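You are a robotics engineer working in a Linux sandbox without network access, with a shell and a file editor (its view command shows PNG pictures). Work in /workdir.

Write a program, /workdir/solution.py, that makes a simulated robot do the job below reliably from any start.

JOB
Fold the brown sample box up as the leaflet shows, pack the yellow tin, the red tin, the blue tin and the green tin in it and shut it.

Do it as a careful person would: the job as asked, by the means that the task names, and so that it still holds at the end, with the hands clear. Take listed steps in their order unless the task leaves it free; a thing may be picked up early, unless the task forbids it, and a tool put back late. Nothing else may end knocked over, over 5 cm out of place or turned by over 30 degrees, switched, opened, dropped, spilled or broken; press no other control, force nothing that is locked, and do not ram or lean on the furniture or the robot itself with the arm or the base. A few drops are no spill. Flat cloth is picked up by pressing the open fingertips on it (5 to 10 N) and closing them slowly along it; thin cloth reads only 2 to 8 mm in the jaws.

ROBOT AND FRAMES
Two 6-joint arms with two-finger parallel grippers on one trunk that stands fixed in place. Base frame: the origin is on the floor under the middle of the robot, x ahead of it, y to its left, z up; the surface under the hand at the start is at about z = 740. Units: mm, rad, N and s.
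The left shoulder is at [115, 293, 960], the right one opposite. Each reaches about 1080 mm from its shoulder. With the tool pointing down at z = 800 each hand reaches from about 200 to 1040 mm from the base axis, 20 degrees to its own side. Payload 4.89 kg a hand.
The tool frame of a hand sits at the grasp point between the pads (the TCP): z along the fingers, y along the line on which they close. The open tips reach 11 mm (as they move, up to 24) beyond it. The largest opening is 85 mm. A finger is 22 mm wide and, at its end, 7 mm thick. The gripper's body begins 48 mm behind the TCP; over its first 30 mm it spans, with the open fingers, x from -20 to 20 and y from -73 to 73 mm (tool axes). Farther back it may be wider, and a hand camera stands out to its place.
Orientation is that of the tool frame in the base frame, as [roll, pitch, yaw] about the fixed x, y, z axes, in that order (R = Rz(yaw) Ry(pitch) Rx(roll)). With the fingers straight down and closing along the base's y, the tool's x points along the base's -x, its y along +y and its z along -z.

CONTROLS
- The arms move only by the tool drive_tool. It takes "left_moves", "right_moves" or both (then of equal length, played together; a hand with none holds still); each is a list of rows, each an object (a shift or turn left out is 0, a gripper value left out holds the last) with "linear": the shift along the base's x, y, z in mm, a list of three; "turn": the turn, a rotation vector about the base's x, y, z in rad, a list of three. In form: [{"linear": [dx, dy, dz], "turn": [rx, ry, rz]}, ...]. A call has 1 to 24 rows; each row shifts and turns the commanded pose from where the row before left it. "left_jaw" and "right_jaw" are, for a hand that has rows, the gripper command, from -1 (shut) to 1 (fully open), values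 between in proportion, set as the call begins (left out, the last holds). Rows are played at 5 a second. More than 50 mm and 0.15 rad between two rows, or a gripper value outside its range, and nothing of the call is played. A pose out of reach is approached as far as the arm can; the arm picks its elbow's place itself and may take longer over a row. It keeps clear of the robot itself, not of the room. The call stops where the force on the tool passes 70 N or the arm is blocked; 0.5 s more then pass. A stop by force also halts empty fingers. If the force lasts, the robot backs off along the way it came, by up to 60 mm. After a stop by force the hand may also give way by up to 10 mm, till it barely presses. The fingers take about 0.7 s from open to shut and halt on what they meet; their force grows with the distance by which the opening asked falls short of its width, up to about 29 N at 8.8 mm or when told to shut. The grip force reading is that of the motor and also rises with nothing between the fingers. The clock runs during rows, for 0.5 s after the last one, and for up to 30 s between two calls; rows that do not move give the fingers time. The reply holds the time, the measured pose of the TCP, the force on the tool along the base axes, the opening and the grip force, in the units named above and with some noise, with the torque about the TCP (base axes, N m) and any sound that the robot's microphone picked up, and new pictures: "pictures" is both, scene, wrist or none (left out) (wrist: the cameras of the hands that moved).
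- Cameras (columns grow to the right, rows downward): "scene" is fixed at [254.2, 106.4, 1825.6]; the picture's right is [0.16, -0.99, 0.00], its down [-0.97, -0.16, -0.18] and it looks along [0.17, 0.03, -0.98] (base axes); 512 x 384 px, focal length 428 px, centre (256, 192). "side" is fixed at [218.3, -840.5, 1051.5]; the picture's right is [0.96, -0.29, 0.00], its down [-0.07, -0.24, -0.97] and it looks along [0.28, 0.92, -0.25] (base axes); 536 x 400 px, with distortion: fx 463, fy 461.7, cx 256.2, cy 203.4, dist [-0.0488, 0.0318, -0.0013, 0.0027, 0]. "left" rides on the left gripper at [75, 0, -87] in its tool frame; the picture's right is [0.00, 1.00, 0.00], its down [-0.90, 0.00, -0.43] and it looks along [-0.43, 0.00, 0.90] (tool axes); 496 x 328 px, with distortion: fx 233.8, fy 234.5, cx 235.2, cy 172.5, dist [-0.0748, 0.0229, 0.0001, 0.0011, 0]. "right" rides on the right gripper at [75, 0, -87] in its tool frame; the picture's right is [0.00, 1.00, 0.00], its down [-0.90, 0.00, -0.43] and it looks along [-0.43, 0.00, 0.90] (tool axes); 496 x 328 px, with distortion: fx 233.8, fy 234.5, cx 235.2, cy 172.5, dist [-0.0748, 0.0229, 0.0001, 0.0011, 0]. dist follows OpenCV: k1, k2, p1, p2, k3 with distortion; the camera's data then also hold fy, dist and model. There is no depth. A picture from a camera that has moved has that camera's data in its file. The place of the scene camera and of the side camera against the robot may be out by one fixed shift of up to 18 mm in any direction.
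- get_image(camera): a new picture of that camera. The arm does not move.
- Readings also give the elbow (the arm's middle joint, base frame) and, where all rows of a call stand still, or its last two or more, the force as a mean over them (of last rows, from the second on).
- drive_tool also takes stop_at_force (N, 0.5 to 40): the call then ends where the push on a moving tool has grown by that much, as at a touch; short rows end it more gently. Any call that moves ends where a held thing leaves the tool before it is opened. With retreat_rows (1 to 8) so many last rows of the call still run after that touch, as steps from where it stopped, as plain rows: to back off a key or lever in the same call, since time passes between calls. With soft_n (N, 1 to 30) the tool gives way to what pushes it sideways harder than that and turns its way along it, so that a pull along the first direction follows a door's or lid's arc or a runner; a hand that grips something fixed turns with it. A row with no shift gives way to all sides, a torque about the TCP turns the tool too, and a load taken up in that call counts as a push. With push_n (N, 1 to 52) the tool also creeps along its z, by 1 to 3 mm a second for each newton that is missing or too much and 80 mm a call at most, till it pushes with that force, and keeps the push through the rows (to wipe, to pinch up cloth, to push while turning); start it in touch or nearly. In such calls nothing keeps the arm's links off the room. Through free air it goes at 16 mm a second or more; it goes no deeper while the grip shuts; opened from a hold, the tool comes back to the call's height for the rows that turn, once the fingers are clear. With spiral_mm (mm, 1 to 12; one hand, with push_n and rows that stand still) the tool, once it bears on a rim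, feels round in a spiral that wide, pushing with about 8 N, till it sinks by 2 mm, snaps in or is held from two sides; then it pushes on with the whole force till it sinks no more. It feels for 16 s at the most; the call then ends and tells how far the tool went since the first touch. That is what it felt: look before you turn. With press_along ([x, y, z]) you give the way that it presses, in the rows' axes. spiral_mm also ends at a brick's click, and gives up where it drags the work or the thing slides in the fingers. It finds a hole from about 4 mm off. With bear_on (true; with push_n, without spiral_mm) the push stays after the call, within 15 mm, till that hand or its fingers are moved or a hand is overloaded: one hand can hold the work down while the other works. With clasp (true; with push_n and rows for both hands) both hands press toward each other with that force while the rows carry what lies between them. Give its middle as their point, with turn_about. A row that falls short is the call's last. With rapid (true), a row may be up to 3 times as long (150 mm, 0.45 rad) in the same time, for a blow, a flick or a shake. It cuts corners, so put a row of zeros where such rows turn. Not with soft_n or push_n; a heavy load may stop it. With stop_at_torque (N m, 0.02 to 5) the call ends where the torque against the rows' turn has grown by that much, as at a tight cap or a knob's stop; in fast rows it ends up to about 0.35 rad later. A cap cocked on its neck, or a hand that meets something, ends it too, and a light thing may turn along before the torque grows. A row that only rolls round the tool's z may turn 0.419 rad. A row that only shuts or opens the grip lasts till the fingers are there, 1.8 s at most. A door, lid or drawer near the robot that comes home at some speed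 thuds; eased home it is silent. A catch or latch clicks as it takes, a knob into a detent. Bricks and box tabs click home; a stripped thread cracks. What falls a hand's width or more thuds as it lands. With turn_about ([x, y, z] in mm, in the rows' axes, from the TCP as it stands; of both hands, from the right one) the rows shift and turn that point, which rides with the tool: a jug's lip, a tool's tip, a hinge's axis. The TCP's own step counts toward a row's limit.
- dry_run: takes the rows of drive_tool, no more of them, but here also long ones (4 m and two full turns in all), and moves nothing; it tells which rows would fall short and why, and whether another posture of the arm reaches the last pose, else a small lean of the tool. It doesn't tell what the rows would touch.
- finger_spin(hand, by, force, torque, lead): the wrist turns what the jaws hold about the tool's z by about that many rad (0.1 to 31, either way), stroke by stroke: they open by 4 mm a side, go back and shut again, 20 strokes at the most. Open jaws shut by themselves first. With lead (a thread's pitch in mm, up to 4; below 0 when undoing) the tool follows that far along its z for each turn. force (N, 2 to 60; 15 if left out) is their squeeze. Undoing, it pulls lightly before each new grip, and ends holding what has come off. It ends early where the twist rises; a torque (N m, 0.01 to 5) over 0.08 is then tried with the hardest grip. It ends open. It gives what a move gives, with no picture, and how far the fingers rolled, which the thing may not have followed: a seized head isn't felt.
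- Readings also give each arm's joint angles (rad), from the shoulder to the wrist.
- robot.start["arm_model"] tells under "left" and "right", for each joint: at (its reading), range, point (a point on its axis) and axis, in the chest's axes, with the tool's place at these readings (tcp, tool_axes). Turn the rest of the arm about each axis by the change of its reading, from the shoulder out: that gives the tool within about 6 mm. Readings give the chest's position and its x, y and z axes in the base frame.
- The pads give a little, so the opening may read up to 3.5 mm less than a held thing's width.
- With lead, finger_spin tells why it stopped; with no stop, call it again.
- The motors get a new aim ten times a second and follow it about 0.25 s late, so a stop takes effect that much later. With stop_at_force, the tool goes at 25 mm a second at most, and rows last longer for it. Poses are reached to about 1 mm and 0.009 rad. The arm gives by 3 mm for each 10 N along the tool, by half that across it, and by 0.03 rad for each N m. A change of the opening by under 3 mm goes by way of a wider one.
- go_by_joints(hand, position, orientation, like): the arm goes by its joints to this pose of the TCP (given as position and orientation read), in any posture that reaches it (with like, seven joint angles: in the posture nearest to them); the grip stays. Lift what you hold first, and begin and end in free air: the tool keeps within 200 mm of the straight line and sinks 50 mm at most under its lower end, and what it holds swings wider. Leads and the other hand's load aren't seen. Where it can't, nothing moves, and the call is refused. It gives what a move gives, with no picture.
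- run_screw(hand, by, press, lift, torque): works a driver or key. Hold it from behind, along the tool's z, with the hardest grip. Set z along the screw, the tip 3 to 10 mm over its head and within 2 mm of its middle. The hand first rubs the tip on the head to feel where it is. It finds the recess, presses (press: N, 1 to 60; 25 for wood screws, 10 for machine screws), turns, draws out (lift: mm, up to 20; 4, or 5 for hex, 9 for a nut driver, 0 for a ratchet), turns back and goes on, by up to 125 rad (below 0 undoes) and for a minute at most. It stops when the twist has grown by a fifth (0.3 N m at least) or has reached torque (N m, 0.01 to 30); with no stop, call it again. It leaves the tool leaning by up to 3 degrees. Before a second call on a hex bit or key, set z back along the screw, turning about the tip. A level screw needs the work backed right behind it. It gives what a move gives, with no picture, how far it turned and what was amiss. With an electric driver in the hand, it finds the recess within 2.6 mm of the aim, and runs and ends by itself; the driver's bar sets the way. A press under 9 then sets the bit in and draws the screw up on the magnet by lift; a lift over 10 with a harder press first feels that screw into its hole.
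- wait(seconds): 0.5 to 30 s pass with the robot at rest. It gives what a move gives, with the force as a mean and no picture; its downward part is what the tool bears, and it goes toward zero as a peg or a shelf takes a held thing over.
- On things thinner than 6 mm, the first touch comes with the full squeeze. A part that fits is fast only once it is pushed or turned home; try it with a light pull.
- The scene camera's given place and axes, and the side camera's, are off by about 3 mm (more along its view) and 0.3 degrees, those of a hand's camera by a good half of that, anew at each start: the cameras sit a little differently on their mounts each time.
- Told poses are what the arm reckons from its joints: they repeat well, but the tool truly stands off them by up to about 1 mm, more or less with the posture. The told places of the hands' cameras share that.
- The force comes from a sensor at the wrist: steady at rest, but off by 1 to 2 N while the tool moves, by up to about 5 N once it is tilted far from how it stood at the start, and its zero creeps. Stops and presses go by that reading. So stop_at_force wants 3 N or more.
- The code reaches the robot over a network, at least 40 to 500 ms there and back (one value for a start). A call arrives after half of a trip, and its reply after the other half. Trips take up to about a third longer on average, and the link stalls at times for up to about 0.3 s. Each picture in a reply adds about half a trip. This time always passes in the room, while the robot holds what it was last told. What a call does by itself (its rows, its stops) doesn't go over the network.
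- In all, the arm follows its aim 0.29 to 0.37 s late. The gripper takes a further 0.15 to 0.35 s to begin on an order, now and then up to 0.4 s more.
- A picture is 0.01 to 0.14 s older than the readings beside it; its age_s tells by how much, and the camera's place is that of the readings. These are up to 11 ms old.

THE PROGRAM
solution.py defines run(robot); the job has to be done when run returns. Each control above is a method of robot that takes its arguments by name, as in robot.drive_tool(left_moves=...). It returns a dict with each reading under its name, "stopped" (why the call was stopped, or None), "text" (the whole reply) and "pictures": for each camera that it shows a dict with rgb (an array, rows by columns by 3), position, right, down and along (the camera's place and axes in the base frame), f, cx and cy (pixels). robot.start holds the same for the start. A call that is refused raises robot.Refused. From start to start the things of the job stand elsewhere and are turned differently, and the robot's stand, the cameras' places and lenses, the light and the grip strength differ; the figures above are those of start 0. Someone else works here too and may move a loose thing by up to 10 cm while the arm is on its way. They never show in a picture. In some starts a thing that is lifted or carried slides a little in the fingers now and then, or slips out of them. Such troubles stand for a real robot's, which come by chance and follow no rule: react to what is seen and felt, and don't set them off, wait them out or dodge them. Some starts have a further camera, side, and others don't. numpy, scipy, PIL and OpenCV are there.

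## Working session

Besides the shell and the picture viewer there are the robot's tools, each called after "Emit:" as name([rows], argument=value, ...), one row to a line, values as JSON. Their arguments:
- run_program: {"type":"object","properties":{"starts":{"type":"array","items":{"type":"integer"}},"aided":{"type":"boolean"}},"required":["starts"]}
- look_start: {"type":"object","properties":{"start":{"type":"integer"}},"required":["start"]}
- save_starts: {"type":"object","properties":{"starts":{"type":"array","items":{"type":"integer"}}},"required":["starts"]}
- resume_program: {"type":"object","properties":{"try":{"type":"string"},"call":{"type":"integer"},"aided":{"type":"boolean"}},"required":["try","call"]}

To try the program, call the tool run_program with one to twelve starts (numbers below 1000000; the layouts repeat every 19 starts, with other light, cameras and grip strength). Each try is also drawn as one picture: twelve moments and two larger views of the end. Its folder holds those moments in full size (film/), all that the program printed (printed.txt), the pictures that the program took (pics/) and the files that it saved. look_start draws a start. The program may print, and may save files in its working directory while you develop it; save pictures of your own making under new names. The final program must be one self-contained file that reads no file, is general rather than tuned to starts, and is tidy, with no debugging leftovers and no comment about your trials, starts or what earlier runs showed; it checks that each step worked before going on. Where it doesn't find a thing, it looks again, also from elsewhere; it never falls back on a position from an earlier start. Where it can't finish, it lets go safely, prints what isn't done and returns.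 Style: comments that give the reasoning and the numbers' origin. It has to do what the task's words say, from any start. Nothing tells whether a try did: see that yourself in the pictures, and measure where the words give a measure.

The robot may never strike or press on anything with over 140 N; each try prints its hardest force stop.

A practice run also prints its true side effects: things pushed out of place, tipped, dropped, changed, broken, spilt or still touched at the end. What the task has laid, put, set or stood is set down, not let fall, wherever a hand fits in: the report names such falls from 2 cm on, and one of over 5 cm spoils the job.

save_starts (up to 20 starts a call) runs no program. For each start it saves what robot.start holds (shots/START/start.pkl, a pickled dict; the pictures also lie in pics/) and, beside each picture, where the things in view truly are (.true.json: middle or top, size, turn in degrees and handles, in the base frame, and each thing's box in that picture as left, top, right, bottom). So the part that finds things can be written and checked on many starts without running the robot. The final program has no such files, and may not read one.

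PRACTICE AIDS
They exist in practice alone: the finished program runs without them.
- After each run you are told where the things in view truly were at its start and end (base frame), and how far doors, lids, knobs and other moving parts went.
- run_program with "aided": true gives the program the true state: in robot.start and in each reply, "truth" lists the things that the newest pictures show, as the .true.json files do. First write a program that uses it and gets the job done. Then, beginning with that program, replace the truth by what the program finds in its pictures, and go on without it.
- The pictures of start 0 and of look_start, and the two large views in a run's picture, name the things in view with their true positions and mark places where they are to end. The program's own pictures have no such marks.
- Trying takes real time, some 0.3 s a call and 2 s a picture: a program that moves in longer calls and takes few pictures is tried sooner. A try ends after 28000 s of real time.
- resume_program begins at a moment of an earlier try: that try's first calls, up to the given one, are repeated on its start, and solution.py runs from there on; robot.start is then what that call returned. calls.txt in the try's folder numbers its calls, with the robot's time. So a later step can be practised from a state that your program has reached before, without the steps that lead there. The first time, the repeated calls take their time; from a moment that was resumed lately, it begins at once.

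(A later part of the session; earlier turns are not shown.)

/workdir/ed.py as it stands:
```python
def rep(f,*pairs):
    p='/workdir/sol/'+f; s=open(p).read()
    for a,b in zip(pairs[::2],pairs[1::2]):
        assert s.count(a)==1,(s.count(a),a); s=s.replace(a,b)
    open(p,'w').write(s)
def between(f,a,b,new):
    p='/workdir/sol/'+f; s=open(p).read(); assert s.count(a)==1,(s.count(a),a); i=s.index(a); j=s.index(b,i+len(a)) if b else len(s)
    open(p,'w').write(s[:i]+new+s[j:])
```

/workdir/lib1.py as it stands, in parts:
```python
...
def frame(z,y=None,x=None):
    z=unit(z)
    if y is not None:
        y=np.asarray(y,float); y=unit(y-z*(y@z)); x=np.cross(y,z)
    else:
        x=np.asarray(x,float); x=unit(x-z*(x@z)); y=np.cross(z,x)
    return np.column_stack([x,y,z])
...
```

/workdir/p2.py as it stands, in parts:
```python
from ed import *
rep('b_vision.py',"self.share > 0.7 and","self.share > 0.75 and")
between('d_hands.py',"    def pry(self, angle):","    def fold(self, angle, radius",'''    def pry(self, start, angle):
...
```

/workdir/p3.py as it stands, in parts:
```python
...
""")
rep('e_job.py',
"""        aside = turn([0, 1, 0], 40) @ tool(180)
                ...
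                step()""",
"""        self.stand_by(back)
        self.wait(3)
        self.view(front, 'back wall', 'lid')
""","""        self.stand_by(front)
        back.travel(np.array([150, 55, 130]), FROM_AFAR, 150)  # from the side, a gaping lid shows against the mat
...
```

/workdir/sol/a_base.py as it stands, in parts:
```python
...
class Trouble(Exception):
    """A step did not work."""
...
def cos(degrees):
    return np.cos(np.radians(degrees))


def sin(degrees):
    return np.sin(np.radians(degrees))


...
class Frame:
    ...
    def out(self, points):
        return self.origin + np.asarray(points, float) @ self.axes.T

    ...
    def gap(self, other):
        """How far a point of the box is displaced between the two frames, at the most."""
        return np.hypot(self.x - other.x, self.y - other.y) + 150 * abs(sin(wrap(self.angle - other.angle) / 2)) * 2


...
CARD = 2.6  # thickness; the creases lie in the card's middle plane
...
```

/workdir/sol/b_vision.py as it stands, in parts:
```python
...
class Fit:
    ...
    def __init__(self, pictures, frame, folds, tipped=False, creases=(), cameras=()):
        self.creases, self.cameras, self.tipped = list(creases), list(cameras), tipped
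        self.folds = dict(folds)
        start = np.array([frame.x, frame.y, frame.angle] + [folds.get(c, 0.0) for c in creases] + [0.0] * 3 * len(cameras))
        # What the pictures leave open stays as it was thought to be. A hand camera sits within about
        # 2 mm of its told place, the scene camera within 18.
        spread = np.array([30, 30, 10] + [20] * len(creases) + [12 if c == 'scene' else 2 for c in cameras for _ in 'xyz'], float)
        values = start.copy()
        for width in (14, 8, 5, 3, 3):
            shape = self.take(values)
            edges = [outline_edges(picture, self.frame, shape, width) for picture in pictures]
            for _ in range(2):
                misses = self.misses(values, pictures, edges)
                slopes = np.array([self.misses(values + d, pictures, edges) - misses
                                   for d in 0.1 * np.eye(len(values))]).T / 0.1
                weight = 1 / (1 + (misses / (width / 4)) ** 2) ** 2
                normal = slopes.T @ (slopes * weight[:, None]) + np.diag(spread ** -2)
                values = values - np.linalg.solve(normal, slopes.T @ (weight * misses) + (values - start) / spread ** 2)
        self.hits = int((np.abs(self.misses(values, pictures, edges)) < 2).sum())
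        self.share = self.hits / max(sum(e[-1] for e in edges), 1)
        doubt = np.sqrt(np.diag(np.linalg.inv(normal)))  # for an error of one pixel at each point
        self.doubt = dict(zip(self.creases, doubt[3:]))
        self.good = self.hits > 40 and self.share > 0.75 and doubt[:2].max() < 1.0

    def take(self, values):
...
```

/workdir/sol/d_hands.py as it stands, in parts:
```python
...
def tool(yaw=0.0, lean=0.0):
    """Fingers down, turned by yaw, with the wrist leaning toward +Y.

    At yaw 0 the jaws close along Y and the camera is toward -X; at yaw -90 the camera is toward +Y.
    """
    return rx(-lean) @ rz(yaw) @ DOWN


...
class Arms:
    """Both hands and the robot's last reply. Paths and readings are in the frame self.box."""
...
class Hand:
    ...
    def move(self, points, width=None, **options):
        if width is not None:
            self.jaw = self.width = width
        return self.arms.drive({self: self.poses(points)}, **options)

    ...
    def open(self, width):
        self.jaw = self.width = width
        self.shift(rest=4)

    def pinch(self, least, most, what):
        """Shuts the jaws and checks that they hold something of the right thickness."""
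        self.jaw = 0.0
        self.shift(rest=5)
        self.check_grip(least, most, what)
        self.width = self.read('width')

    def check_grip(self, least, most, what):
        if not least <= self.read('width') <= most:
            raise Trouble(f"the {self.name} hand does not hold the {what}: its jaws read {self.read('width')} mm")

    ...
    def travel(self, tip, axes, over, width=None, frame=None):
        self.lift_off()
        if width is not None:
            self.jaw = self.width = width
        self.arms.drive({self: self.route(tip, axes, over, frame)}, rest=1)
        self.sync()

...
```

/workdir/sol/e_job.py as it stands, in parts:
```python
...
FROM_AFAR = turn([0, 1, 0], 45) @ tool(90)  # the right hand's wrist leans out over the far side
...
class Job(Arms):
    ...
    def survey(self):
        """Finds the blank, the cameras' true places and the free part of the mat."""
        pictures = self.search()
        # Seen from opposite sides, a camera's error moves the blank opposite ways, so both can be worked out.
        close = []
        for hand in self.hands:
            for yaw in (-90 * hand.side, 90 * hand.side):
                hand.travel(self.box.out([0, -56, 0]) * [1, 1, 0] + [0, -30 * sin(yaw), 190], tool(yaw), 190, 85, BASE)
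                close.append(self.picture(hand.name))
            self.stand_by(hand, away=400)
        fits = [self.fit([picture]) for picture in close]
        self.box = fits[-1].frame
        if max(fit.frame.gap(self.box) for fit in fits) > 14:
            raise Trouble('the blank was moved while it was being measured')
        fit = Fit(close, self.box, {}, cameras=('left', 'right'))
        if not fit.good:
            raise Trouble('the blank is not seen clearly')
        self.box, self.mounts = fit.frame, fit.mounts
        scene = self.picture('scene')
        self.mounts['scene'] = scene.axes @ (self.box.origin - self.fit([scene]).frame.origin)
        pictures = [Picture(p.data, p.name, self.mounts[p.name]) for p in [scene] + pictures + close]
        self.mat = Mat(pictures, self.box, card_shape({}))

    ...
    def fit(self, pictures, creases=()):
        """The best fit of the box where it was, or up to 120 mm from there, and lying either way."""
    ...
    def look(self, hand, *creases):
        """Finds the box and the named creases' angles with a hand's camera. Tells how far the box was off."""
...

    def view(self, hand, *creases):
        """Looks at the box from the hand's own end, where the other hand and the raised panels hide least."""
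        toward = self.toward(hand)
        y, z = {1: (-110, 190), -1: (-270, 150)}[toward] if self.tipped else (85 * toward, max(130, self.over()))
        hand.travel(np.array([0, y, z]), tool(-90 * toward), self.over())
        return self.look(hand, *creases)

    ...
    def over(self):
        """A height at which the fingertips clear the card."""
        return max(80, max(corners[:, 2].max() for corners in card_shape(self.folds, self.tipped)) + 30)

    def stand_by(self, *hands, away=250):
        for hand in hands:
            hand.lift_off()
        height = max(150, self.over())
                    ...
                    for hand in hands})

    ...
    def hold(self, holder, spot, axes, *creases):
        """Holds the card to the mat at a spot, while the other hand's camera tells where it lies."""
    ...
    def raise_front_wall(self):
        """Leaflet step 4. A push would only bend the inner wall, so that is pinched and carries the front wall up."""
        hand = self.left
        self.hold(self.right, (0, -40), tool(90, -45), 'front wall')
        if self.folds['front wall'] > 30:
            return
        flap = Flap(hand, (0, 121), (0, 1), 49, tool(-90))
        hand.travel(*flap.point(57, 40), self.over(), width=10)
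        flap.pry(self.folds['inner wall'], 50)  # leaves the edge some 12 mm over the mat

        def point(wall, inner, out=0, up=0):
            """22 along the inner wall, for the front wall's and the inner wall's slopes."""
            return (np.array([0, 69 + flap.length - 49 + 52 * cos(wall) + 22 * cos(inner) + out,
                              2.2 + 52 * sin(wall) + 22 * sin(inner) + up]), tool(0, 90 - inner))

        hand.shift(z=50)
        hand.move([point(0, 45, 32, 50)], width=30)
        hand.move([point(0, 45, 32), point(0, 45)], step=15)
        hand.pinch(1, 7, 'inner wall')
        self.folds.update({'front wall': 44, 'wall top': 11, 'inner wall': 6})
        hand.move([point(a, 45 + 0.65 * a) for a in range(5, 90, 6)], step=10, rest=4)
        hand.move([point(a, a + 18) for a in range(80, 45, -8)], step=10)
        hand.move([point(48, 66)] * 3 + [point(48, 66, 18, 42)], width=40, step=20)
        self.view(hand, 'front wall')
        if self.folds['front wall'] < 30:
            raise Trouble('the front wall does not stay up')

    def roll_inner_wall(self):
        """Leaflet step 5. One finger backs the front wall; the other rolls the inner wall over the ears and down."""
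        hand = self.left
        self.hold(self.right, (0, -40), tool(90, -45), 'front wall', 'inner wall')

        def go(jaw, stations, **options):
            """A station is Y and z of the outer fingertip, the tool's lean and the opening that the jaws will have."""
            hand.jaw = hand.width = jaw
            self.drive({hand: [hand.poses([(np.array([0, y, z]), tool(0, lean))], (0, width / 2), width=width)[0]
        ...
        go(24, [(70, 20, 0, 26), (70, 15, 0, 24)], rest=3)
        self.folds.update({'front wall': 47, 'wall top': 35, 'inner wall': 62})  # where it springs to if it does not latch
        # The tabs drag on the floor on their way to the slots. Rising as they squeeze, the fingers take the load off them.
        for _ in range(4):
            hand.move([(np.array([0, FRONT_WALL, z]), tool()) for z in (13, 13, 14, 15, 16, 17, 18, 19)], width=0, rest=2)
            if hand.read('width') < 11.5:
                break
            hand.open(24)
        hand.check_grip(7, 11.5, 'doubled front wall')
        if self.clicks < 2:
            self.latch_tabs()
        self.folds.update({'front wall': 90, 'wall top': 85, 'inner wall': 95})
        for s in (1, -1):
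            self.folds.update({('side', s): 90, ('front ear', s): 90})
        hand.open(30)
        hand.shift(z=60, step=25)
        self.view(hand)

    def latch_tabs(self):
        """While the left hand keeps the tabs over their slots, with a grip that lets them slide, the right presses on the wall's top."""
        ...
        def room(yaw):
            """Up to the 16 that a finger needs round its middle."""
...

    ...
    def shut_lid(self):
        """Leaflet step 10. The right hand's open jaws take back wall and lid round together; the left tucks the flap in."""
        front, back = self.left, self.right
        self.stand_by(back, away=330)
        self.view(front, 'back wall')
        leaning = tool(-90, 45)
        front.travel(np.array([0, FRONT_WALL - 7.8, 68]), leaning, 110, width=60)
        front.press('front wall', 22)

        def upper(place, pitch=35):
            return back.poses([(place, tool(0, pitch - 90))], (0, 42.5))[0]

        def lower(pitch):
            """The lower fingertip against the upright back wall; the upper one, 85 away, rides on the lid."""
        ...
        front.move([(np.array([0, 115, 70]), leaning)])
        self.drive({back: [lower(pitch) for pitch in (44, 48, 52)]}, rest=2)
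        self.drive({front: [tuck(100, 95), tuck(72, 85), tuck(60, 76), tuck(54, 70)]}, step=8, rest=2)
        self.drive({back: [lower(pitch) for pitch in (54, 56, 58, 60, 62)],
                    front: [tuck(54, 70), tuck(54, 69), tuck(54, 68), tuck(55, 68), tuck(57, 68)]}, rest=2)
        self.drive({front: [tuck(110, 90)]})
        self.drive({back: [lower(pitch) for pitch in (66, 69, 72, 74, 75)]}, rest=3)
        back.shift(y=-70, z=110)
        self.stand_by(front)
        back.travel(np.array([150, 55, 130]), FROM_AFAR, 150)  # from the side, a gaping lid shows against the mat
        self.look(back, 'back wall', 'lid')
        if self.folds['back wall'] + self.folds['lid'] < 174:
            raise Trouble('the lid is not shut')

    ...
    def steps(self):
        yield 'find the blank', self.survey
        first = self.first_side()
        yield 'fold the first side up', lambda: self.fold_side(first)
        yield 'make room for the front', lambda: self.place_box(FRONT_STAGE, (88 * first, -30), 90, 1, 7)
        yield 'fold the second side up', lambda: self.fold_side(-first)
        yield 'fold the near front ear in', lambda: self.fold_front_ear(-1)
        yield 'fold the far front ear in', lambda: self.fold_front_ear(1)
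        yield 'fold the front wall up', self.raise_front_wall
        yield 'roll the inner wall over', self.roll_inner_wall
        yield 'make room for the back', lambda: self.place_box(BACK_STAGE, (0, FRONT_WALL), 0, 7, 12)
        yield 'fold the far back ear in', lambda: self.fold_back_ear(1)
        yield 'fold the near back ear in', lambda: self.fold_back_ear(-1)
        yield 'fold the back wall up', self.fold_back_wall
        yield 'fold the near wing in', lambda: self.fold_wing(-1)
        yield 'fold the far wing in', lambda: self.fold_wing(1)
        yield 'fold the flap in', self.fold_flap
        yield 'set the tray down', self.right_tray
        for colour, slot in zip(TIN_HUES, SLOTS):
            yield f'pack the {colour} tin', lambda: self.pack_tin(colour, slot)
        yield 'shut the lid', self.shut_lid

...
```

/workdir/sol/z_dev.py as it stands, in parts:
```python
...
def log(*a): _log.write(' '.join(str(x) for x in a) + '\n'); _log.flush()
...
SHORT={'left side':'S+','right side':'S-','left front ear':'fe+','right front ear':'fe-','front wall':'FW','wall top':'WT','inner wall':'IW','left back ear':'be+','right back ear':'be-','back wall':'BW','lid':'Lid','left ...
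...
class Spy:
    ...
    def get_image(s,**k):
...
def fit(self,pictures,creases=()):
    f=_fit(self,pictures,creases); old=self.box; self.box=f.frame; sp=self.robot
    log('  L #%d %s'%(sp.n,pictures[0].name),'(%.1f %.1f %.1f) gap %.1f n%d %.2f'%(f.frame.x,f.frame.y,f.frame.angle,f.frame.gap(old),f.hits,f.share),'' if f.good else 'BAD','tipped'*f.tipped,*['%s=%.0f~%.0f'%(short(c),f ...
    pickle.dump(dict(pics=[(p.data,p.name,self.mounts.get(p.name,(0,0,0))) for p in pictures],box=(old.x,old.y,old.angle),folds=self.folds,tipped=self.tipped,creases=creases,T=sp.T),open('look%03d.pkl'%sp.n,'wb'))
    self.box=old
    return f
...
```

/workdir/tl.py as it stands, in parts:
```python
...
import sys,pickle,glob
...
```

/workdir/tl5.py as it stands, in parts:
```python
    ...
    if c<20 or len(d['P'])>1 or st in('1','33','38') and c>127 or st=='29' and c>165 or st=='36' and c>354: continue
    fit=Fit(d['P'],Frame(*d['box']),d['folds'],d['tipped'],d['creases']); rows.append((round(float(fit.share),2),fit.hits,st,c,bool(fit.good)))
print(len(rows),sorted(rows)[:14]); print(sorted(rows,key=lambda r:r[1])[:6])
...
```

View /workdir/v/a.png

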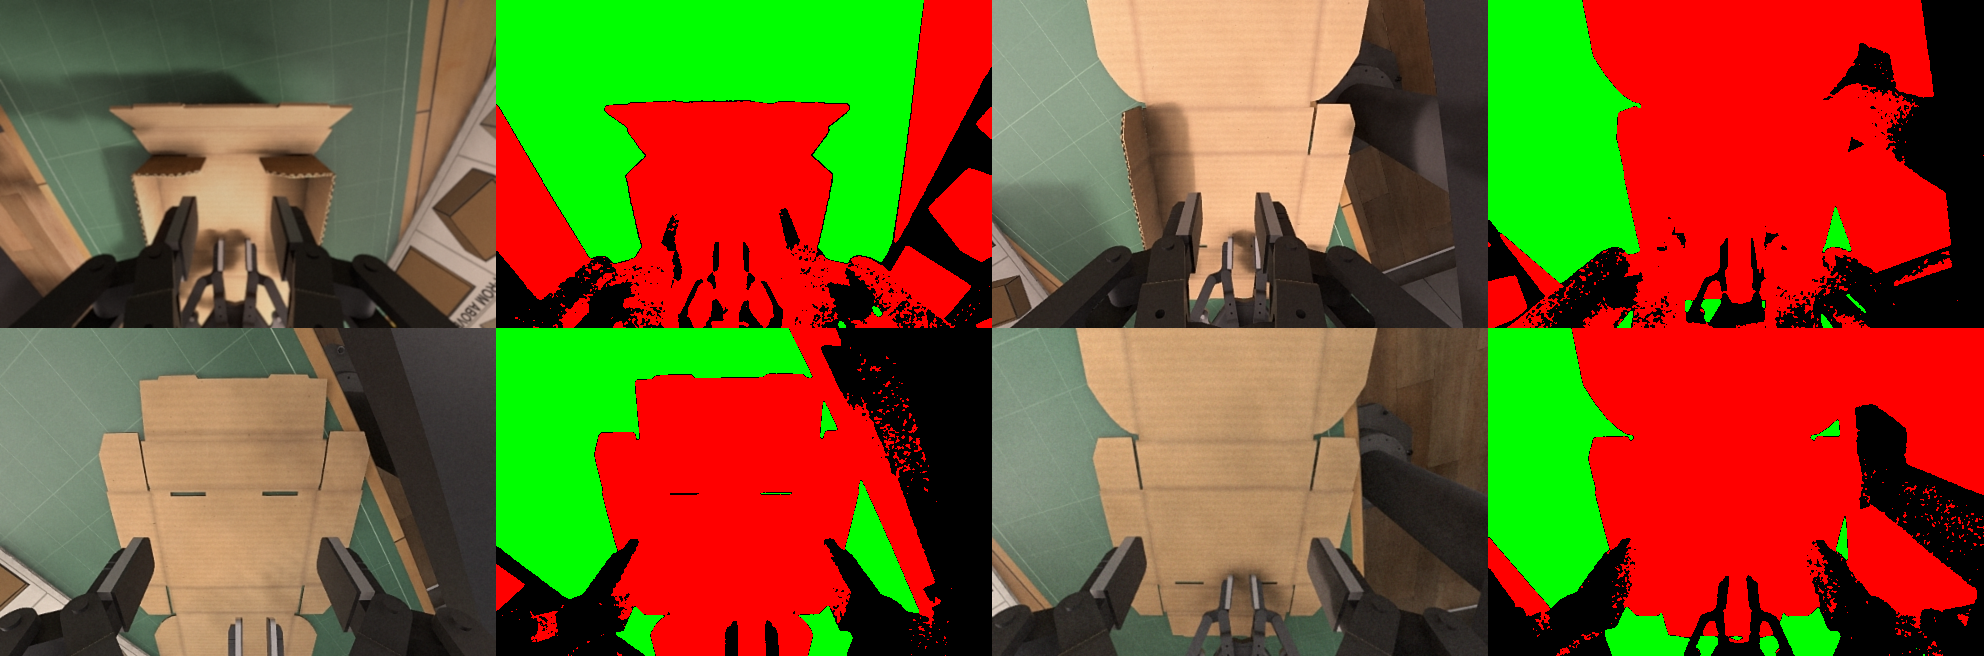

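```bash
cd /workdir && cat > p4.py <<'E'
from ed import *
rep('b_vision.py',"""        self.good = self.hits > 40 and self.share > 0.75 and doubt[:2].max() < 1.0
""","""        self.sharp = self.hits > 40 and doubt[:2].max() < 1.0

    def good(self, expected):
        \"\"\"A box that seems to have left its expected frame needs the better proof.\"\"\"
        return self.sharp and self.share > (0.6 if self.frame.gap(expected) < 12 else 0.75)
""")
rep('e_job.py',
"""        if not fit.good:
            raise Trouble('the blank is not seen clearly')""","""        if not fit.good(self.box):
            raise Trouble('the blank is not seen clearly')""",
"""        if not fit.good:
            hand.shift""","""        if not fit.good(self.box):
            hand.shift""",
"""        if not fit.good:
            raise Lost""","""        if not fit.good(self.box):
            raise Lost""",
"""    def view(self, hand, *creases):""","""    def view(self, hand, *creases, x=0):""",
"hand.travel(np.array([0, y, z]), tool(-90 * toward)","hand.travel(np.array([x, y, z]), tool(-90 * toward)",
"""            hand.open(30)
            self.view(hand, 'back wall')
""","""            hand.open(30)
            self.view(hand)
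""",
"""        self.view(front, 'back wall')
        leaning""","""        self.view(front)
        leaning""",
"""        self.stand_by(front)
        back.travel(np.array([150, 55, 130]), FROM_AFAR, 150)  # from the side, a gaping lid shows against the mat
        self.look(back, 'back wall', 'lid')
""","""        self.stand_by(back)
        # Seen at a slant, a gaping lid shows against the mat beyond the box.
        self.view(front, 'lid', 'back wall', x=max((-70, 70), key=lambda x: self.mat.room(self.box.out([-2 * x, 30, 0]))))
""",
"""    def roll_inner_wall(self):""",'''    def crease_wall_top(self):
        """Leaflet step 5 needs two creases that lie 7 apart. Left to itself the inner one would take most of the bend,
        and the outer one would spring the tabs out again. So the outer one is made first, with the inner one between the pads.
        """
        hand = self.left
        self.hold(self.right, (0, -40), tool(90, -45), 'front wall')

        def point(wall, bend, out=3):
            """out from the outer crease, for the front wall's slope and the bend there."""
            return (np.array([0, 69 + 48.4 * cos(wall) + out * cos(wall + bend), CARD / 2 + 48.4 * sin(wall) + out * sin(wall + bend)]),
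                    tool(0, 90 - wall - bend))

        wall, bend = self.folds['front wall'], self.folds['wall top'] + self.folds['inner wall']
        hand.travel(*point(wall, bend, 75), self.over(), width=26)
        hand.move([point(wall, bend)], step=20)
        hand.pinch(1, 7, 'inner wall')
        self.folds.update({'wall top': 52, 'inner wall': 14})
        hand.move([point(*station) for station in np.linspace((wall, bend), (30, 112), 14)], rest=5)
        hand.move([point(*station) for station in np.linspace((30, 112), (wall, 60), 8)])
        hand.open(26)
        hand.move([point(wall, 64, 75)], step=25)
        self.view(hand, 'wall top')
        if self.folds['wall top'] < 35:
            raise Trouble('the wall top is not creased')

    def roll_inner_wall(self):''',
"""        yield 'roll the inner wall over',""","""        yield 'crease the wall top', self.crease_wall_top
        yield 'roll the inner wall over',""",
"""'wall top': 11, 'inner wall': 6})""","""'wall top': 6, 'inner wall': 11})""",
"""        hand.check_grip(7, 11.5, 'doubled front wall')
        if self.clicks < 2:
            self.latch_tabs()
""","""        try:
            hand.check_grip(7, 11.5, 'doubled front wall')
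            if self.clicks < 2:
                self.latch_tabs()
        except Trouble:
            hand.open(85)  # the walls spring apart, and would cling between half-open jaws
            raise
""")
rep('z_dev.py',"'' if f.good else 'BAD'","'' if f.good(old) else 'BAD'")
E
python p4.py; sed -i 's/bool(fit.good)/fit.good(Frame(*d["box"]))/' tl5.py
cat > extra.py <<'E'
_drive=Arms.drive
def drive(self,*a,**k):
    r=_drive(self,*a,**k); fn=[f.function for f in inspect.stack(0)]
    if any(f in fn for f in WATCH) and not any(f in fn for f in('travel','stand_by','hold')):
        sp=self.robot; sp.get_image(camera='side'); log('    A',' '.join('%s %.0f'%(SHORT[k],sp.T[k]['now']) for k in WK if k in sp.T and sp.T[k]['at']>=sp.n-1))
    return r
Arms.drive=drive
WATCH=('crease_wall_top','roll_inner_wall'); WK=('front wall','wall top','inner wall')
E
cat > lgs <<'E'
#!/bin/bash
# compact log: lgs RUN START from to
./lg "$@" | sed -E 's/ t[0-9]+ / /; s/\/_run_code//; s/roll_inner_wall/roll/g; s/latch_tabs/latch/g; s/crease_wall_top/cwt/g; s/ o\[[-0-9 ]+\]//' | grep -v "travel\|stand_by" | awk '/^ A/{printf " ||%s",$0;next}{printf "\n%s",$0}' | cut -c1-170; echo
E
chmod +x lgs; ./mk dev 9 0 runs/032_start38/state07.pkl; grep -c . runs/032_start38/calls.txt
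```

```text
1349 solution.py
187
```

Emit:
resume_program(try="032_start38", call=115, aided=true)

```text
start 38: the program ran to its end; ended at 412 s after 70 calls; force stops 0; side effects: none; picture: runs/033_start38/film.png
truly, at the start (base frame, mm): brown sample box middle [468.0, -100.0, 741.0], turned 173.0 degrees; yellow tin middle [343.0, 262.0, 754.0], turned -122.0 degrees; brown sample box inside top [468.0, -101.0, 743.0], turned 173.0 degrees; red tin middle [413.0, 264.0, 754.0], turned -108.0 degrees; blue tin middle [478.0, 234.0, 754.0], turned -94.0 degrees; green tin middle [548.0, 235.0, 754.0], turned -80.0 degrees; brown sample box left side middle [578.0, -113.0, 741.0], turned to 0.0 degrees (shut 90.0, open 0.0); sample box leaflet middle [805.0, -105.0, 873.0], turned -83.0 degrees; brown sample box left front ear middle [590.0, -19.0, 741.0], turned to -0.0 degrees (shut 90.0, open 0.0); brown sample box left back ear middle [566.0, -205.0, 741.0], turned to 0.0 degrees (shut 90.0, open 0.0); brown sample box front wall middle [480.0, -7.0, 741.0], turned to -0.0 degrees (shut 90.0, open 0.0); brown sample box wall top middle [483.0, 20.0, 741.0], turned to -0.0 degrees (shut 90.0, open 0.0); brown sample box back wall middle [457.0, -192.0, 741.0], turned to -0.0 degrees (shut 90.0, open 0.0); brown sample box inner wall middle [487.0, 47.0, 741.0], turned to 0.0 degrees (shut 90.0, open 0.0); brown sample box left lid wing middle [544.0, -295.0, 741.0], turned to 0.0 degrees (shut 90.0, open 0.0); brown sample box right side middle [358.0, -86.0, 741.0], turned to 0.0 degrees (shut 90.0, open 0.0)
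truly, at the end (base frame, mm): brown sample box middle [471.0, -101.0, 742.0], turned 173.0 degrees; yellow tin middle [343.0, 262.0, 754.0], turned -122.0 degrees; brown sample box inside top [471.0, -103.0, 743.0], turned 173.0 degrees; red tin middle [413.0, 264.0, 754.0], turned -108.0 degrees; blue tin middle [478.0, 234.0, 754.0], turned -94.0 degrees; brown sample box lid flap middle [438.0, -364.0, 742.0], turned to -0.0 degrees (shut 90.0, open 0.0); sample tray middle [446.0, 249.0, 744.0], turned -102.0 degrees; brown sample box lid middle [449.0, -281.0, 742.0], turned to 0.0 degrees (shut 90.0, open 0.0); brown sample box left lid wing middle [548.0, -296.0, 742.0], turned to 0.1 degrees (shut 90.0, open 0.0); brown sample box right lid wing middle [349.0, -271.0, 742.0], turned to 0.0 degrees (shut 90.0, open 0.0); brown sample box left back ear middle [546.0, -204.0, 765.0], turned to -0.5 degrees (shut 90.0, open 0.0); brown sample box wall top middle [480.0, -35.0, 790.0], turned to 80.4 degrees (shut 90.0, open 0.0); brown sample box back wall middle [460.0, -194.0, 742.0], turned to -0.0 degrees (shut 90.0, open 0.0); brown sample box front wall middle [480.0, -32.0, 766.0], turned to 89.5 degrees (shut 90.0, open 0.0); brown sample box right front ear middle [422.0, -28.0, 766.0], turned to 89.6 degrees (shut 90.0, open 0.0); brown sample box right back ear middle [373.0, -182.0, 765.0], turned to -0.6 degrees (shut 90.0, open 0.0)
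truly, parts that move: brown sample box left side turns from 90 (shut) to 0 (open) degrees: 0 at the start, 0 to 140.2 on the way, 88.8 at the end; brown sample box left front ear turns from 90 (shut) to 0 (open) degrees: -0 at the start, -11.8 to 160.7 on the way, 89.6 at the end; brown sample box left back ear turns from 90 (shut) to 0 (open) degrees: 0 at the start, -11.7 to 0.2 on the way, -0.5 at the end; brown sample box front wall turns from 90 (shut) to 0 (open) degrees: -0 at the start, -0.1 to 90.5 on the way, 89.5 at the end; brown sample box wall top turns from 90 (shut) to 0 (open) degrees: -0 at the start, -0 to 98.2 on the way, 80.4 at the end; brown sample box back wall turns from 90 (shut) to 0 (open) degrees: -0 at the start, -0.4 to 2.1 on the way, -0 at the end; brown sample box inner wall turns from 90 (shut) to 0 (open) degrees: 0 at the start, 0 to 108.7 on the way, 98.6 at the end; brown sample box left lid wing turns from 90 (shut) to 0 (open) degrees: 0 at the start, 0 to 0.1 on the way, 0.1 at the end
stopped early
```

```bash
cd /workdir && ls && wc -l sol/*.py
```

```text
e1.py
e2.py
e3.py
e4.py
e5.py
ed.py
extra.py
geo.py
kin.py
lg
lgs
lib0.py
lib1.py
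lst.py
mk
mk.sh
mock.py
mont.py
p1.py
p2.py
p3.py
p4.py
pics
runs
shots
show.py
sol
solution.py
st.py
start0
tc.py
tl.py
tl2.py
tl3.py
tl4.py
tl5.py
tv.py
tv2.py
tv3.py
tv4.py
v
  132 sol/a_base.py
  177 sol/b_vision.py
   49 sol/c_things.py
  262 sol/d_hands.py
  639 sol/e_job.py
   80 sol/z_dev.py
 1339 total
```

```bash
cd /workdir && ./lgs 33 38 7 8 | head -120
```

```text
== 7 crease the wall top (call 0, t 0)
#2 cwt:947 |l [-0.2 105.2 36.9] F[1 0 -2] w25.9  || A FW 45 WT 4 IW 12
#4 pinch:503/cwt |l [0.4 105.1 37] F[0 0 0] w3.3  || A FW 45 WT 6 IW 10
#6 cwt:950 |l [0.4 108.8 29.6] F[-4 4 8] w3.7  || A FW 31 WT 91 IW 20
#8 cwt:951 |l [0.6 103.4 38.5] F[-1 3 3] w3.3  || A FW 45 WT 50 IW 9
#10 open:498/cwt |l [0.1 103.4 39] F[-1 0 0] w25.9  || A FW 44 WT 49 IW 9
#12 cwt:953 |l [0.3 81.3 105.6] F[-1 0 1] w25.9  || A FW 44 WT 49 IW 9
 L #15 left (468.5 -100.6 -7.3) gap 0.6 n157 0.99 WT=47~0 | T err [1.5 0.8] 0 tilt 0; S+ 83 S- 82 fe- 90 FW 44 WT 49 IW 9
== 8 roll the inner wall over (call 15, t 323)
#17 roll:970 |l [0.1 175 75.8] F[2 0 -1] w59.9  || A FW 44 WT 49 IW 9
#19 roll:971 |l [-0.1 60.5 54.5] F[3 1 0] w59.9  || A FW 77 WT 52 IW 14
#21 roll:972 |l [0.4 59.5 46.2] F[2 2 0] w46.2  || A FW 82 WT 64 IW 15
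#23 roll:973 |l [0.6 55.3 39.7] F[1 0 0] w37.4 left-tool 
#24 roll:973 |l [0.2 55.3 37.8] F[2 2 1] w35.5  || A FW 87 WT 83 IW 23 || A FW 87 WT 83 IW 23
#27 roll:974 |l [-0.1 52.6 36] F[0 -1 1] w48.8 left-tool 
#28 roll:974 |l [1 53.6 31.5] F[-2 -1 2] w37.7 left-tool 
#29 roll:974 |l [0.4 53.3 27.5] F[1 -1 -1] w34.8 left-tool 
#30 roll:974 |l [0.3 53.2 25.3] F[0 1 6] w34.4  || A FW 90 WT 98 IW 33 || A FW 90 WT 98 IW 33 || A FW 90 WT 98 IW 33 || A FW 90 WT 98 IW 33
#35 roll:975 |l [0.3 58.8 18.4] F[-1 3 8] w23.7  || A FW 90 WT 98 IW 56
#37 roll:979 |l [0.1 63 18.6] F[2 -5 -4] w16.6  || A FW 89 WT 79 IW 89
#39 open:498/roll |l [-0.1 63.1 19.2] F[0 -2 -1] w24.4  || A FW 88 WT 79 IW 80
#41 roll:979 |l [-0.1 66.6 17.8] F[1 2 -1] w9.2  || A FW 90 WT 72 IW 109
#43 latch:1001/roll |l [-0 66.6 17.7] F[-3 4 5] w9.2  || A FW 90 WT 72 IW 108
#45 lift_off:549/latch |r [-1.7 -39.6 23.9] F[0 -1 -1] w25.2  || A FW 90 WT 72 IW 108
#47 latch:1003/roll |r [0.3 -79.7 89.6] F[0 0 0] w0.0  || A FW 90 WT 72 IW 108
#49 latch:1004/roll |r [56.1 63.5 75.9] F[4 2 0] w0.0  || A FW 90 WT 74 IW 107
#51 touch:535/latch |r [56.1 63.7 56.4] F[0 -1 1] w0.0 touch  || A FW 90 WT 75 IW 105
#53 latch:1006/roll |r [56.1 63.7 56.2] F[-2 -2 11] w0.0  || A FW 90 WT 76 IW 105
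#55 latch:1008/roll |r [56.3 63.9 56] F[-4 -2 17] w0.0  || A FW 90 WT 76 IW 104
#57 latch:1008/roll |r [56.3 64 55.6] F[-4 -2 23] w0.0  || A FW 90 WT 78 IW 102
#59 latch:1008/roll |r [56.3 64 55.3] F[-5 -3 26] w0.0 heard: click, click || A FW 90 WT 80 IW 100
#61 latch:1009/roll |r [110.1 -80.2 89.7] F[0 0 0] w0.0  || A FW 90 WT 80 IW 100
#64 open:498/roll |l [1.2 66.2 19.1] F[1 0 0] w30.3  || A FW 90 WT 80 IW 99
#66 roll:994 |l [0.3 65.7 78.8] F[-2 0 -1] w30.3  || A FW 90 WT 80 IW 99
 L #69 left (470.1 -100.1 -7.2) gap 2.0 n128 1.00 | T err [1 -0.8] 0 tilt 0; S+ 89 S- 89 fe+ 90 fe- 90 FW 90 WT 80 IW 99
!! stopped early
```

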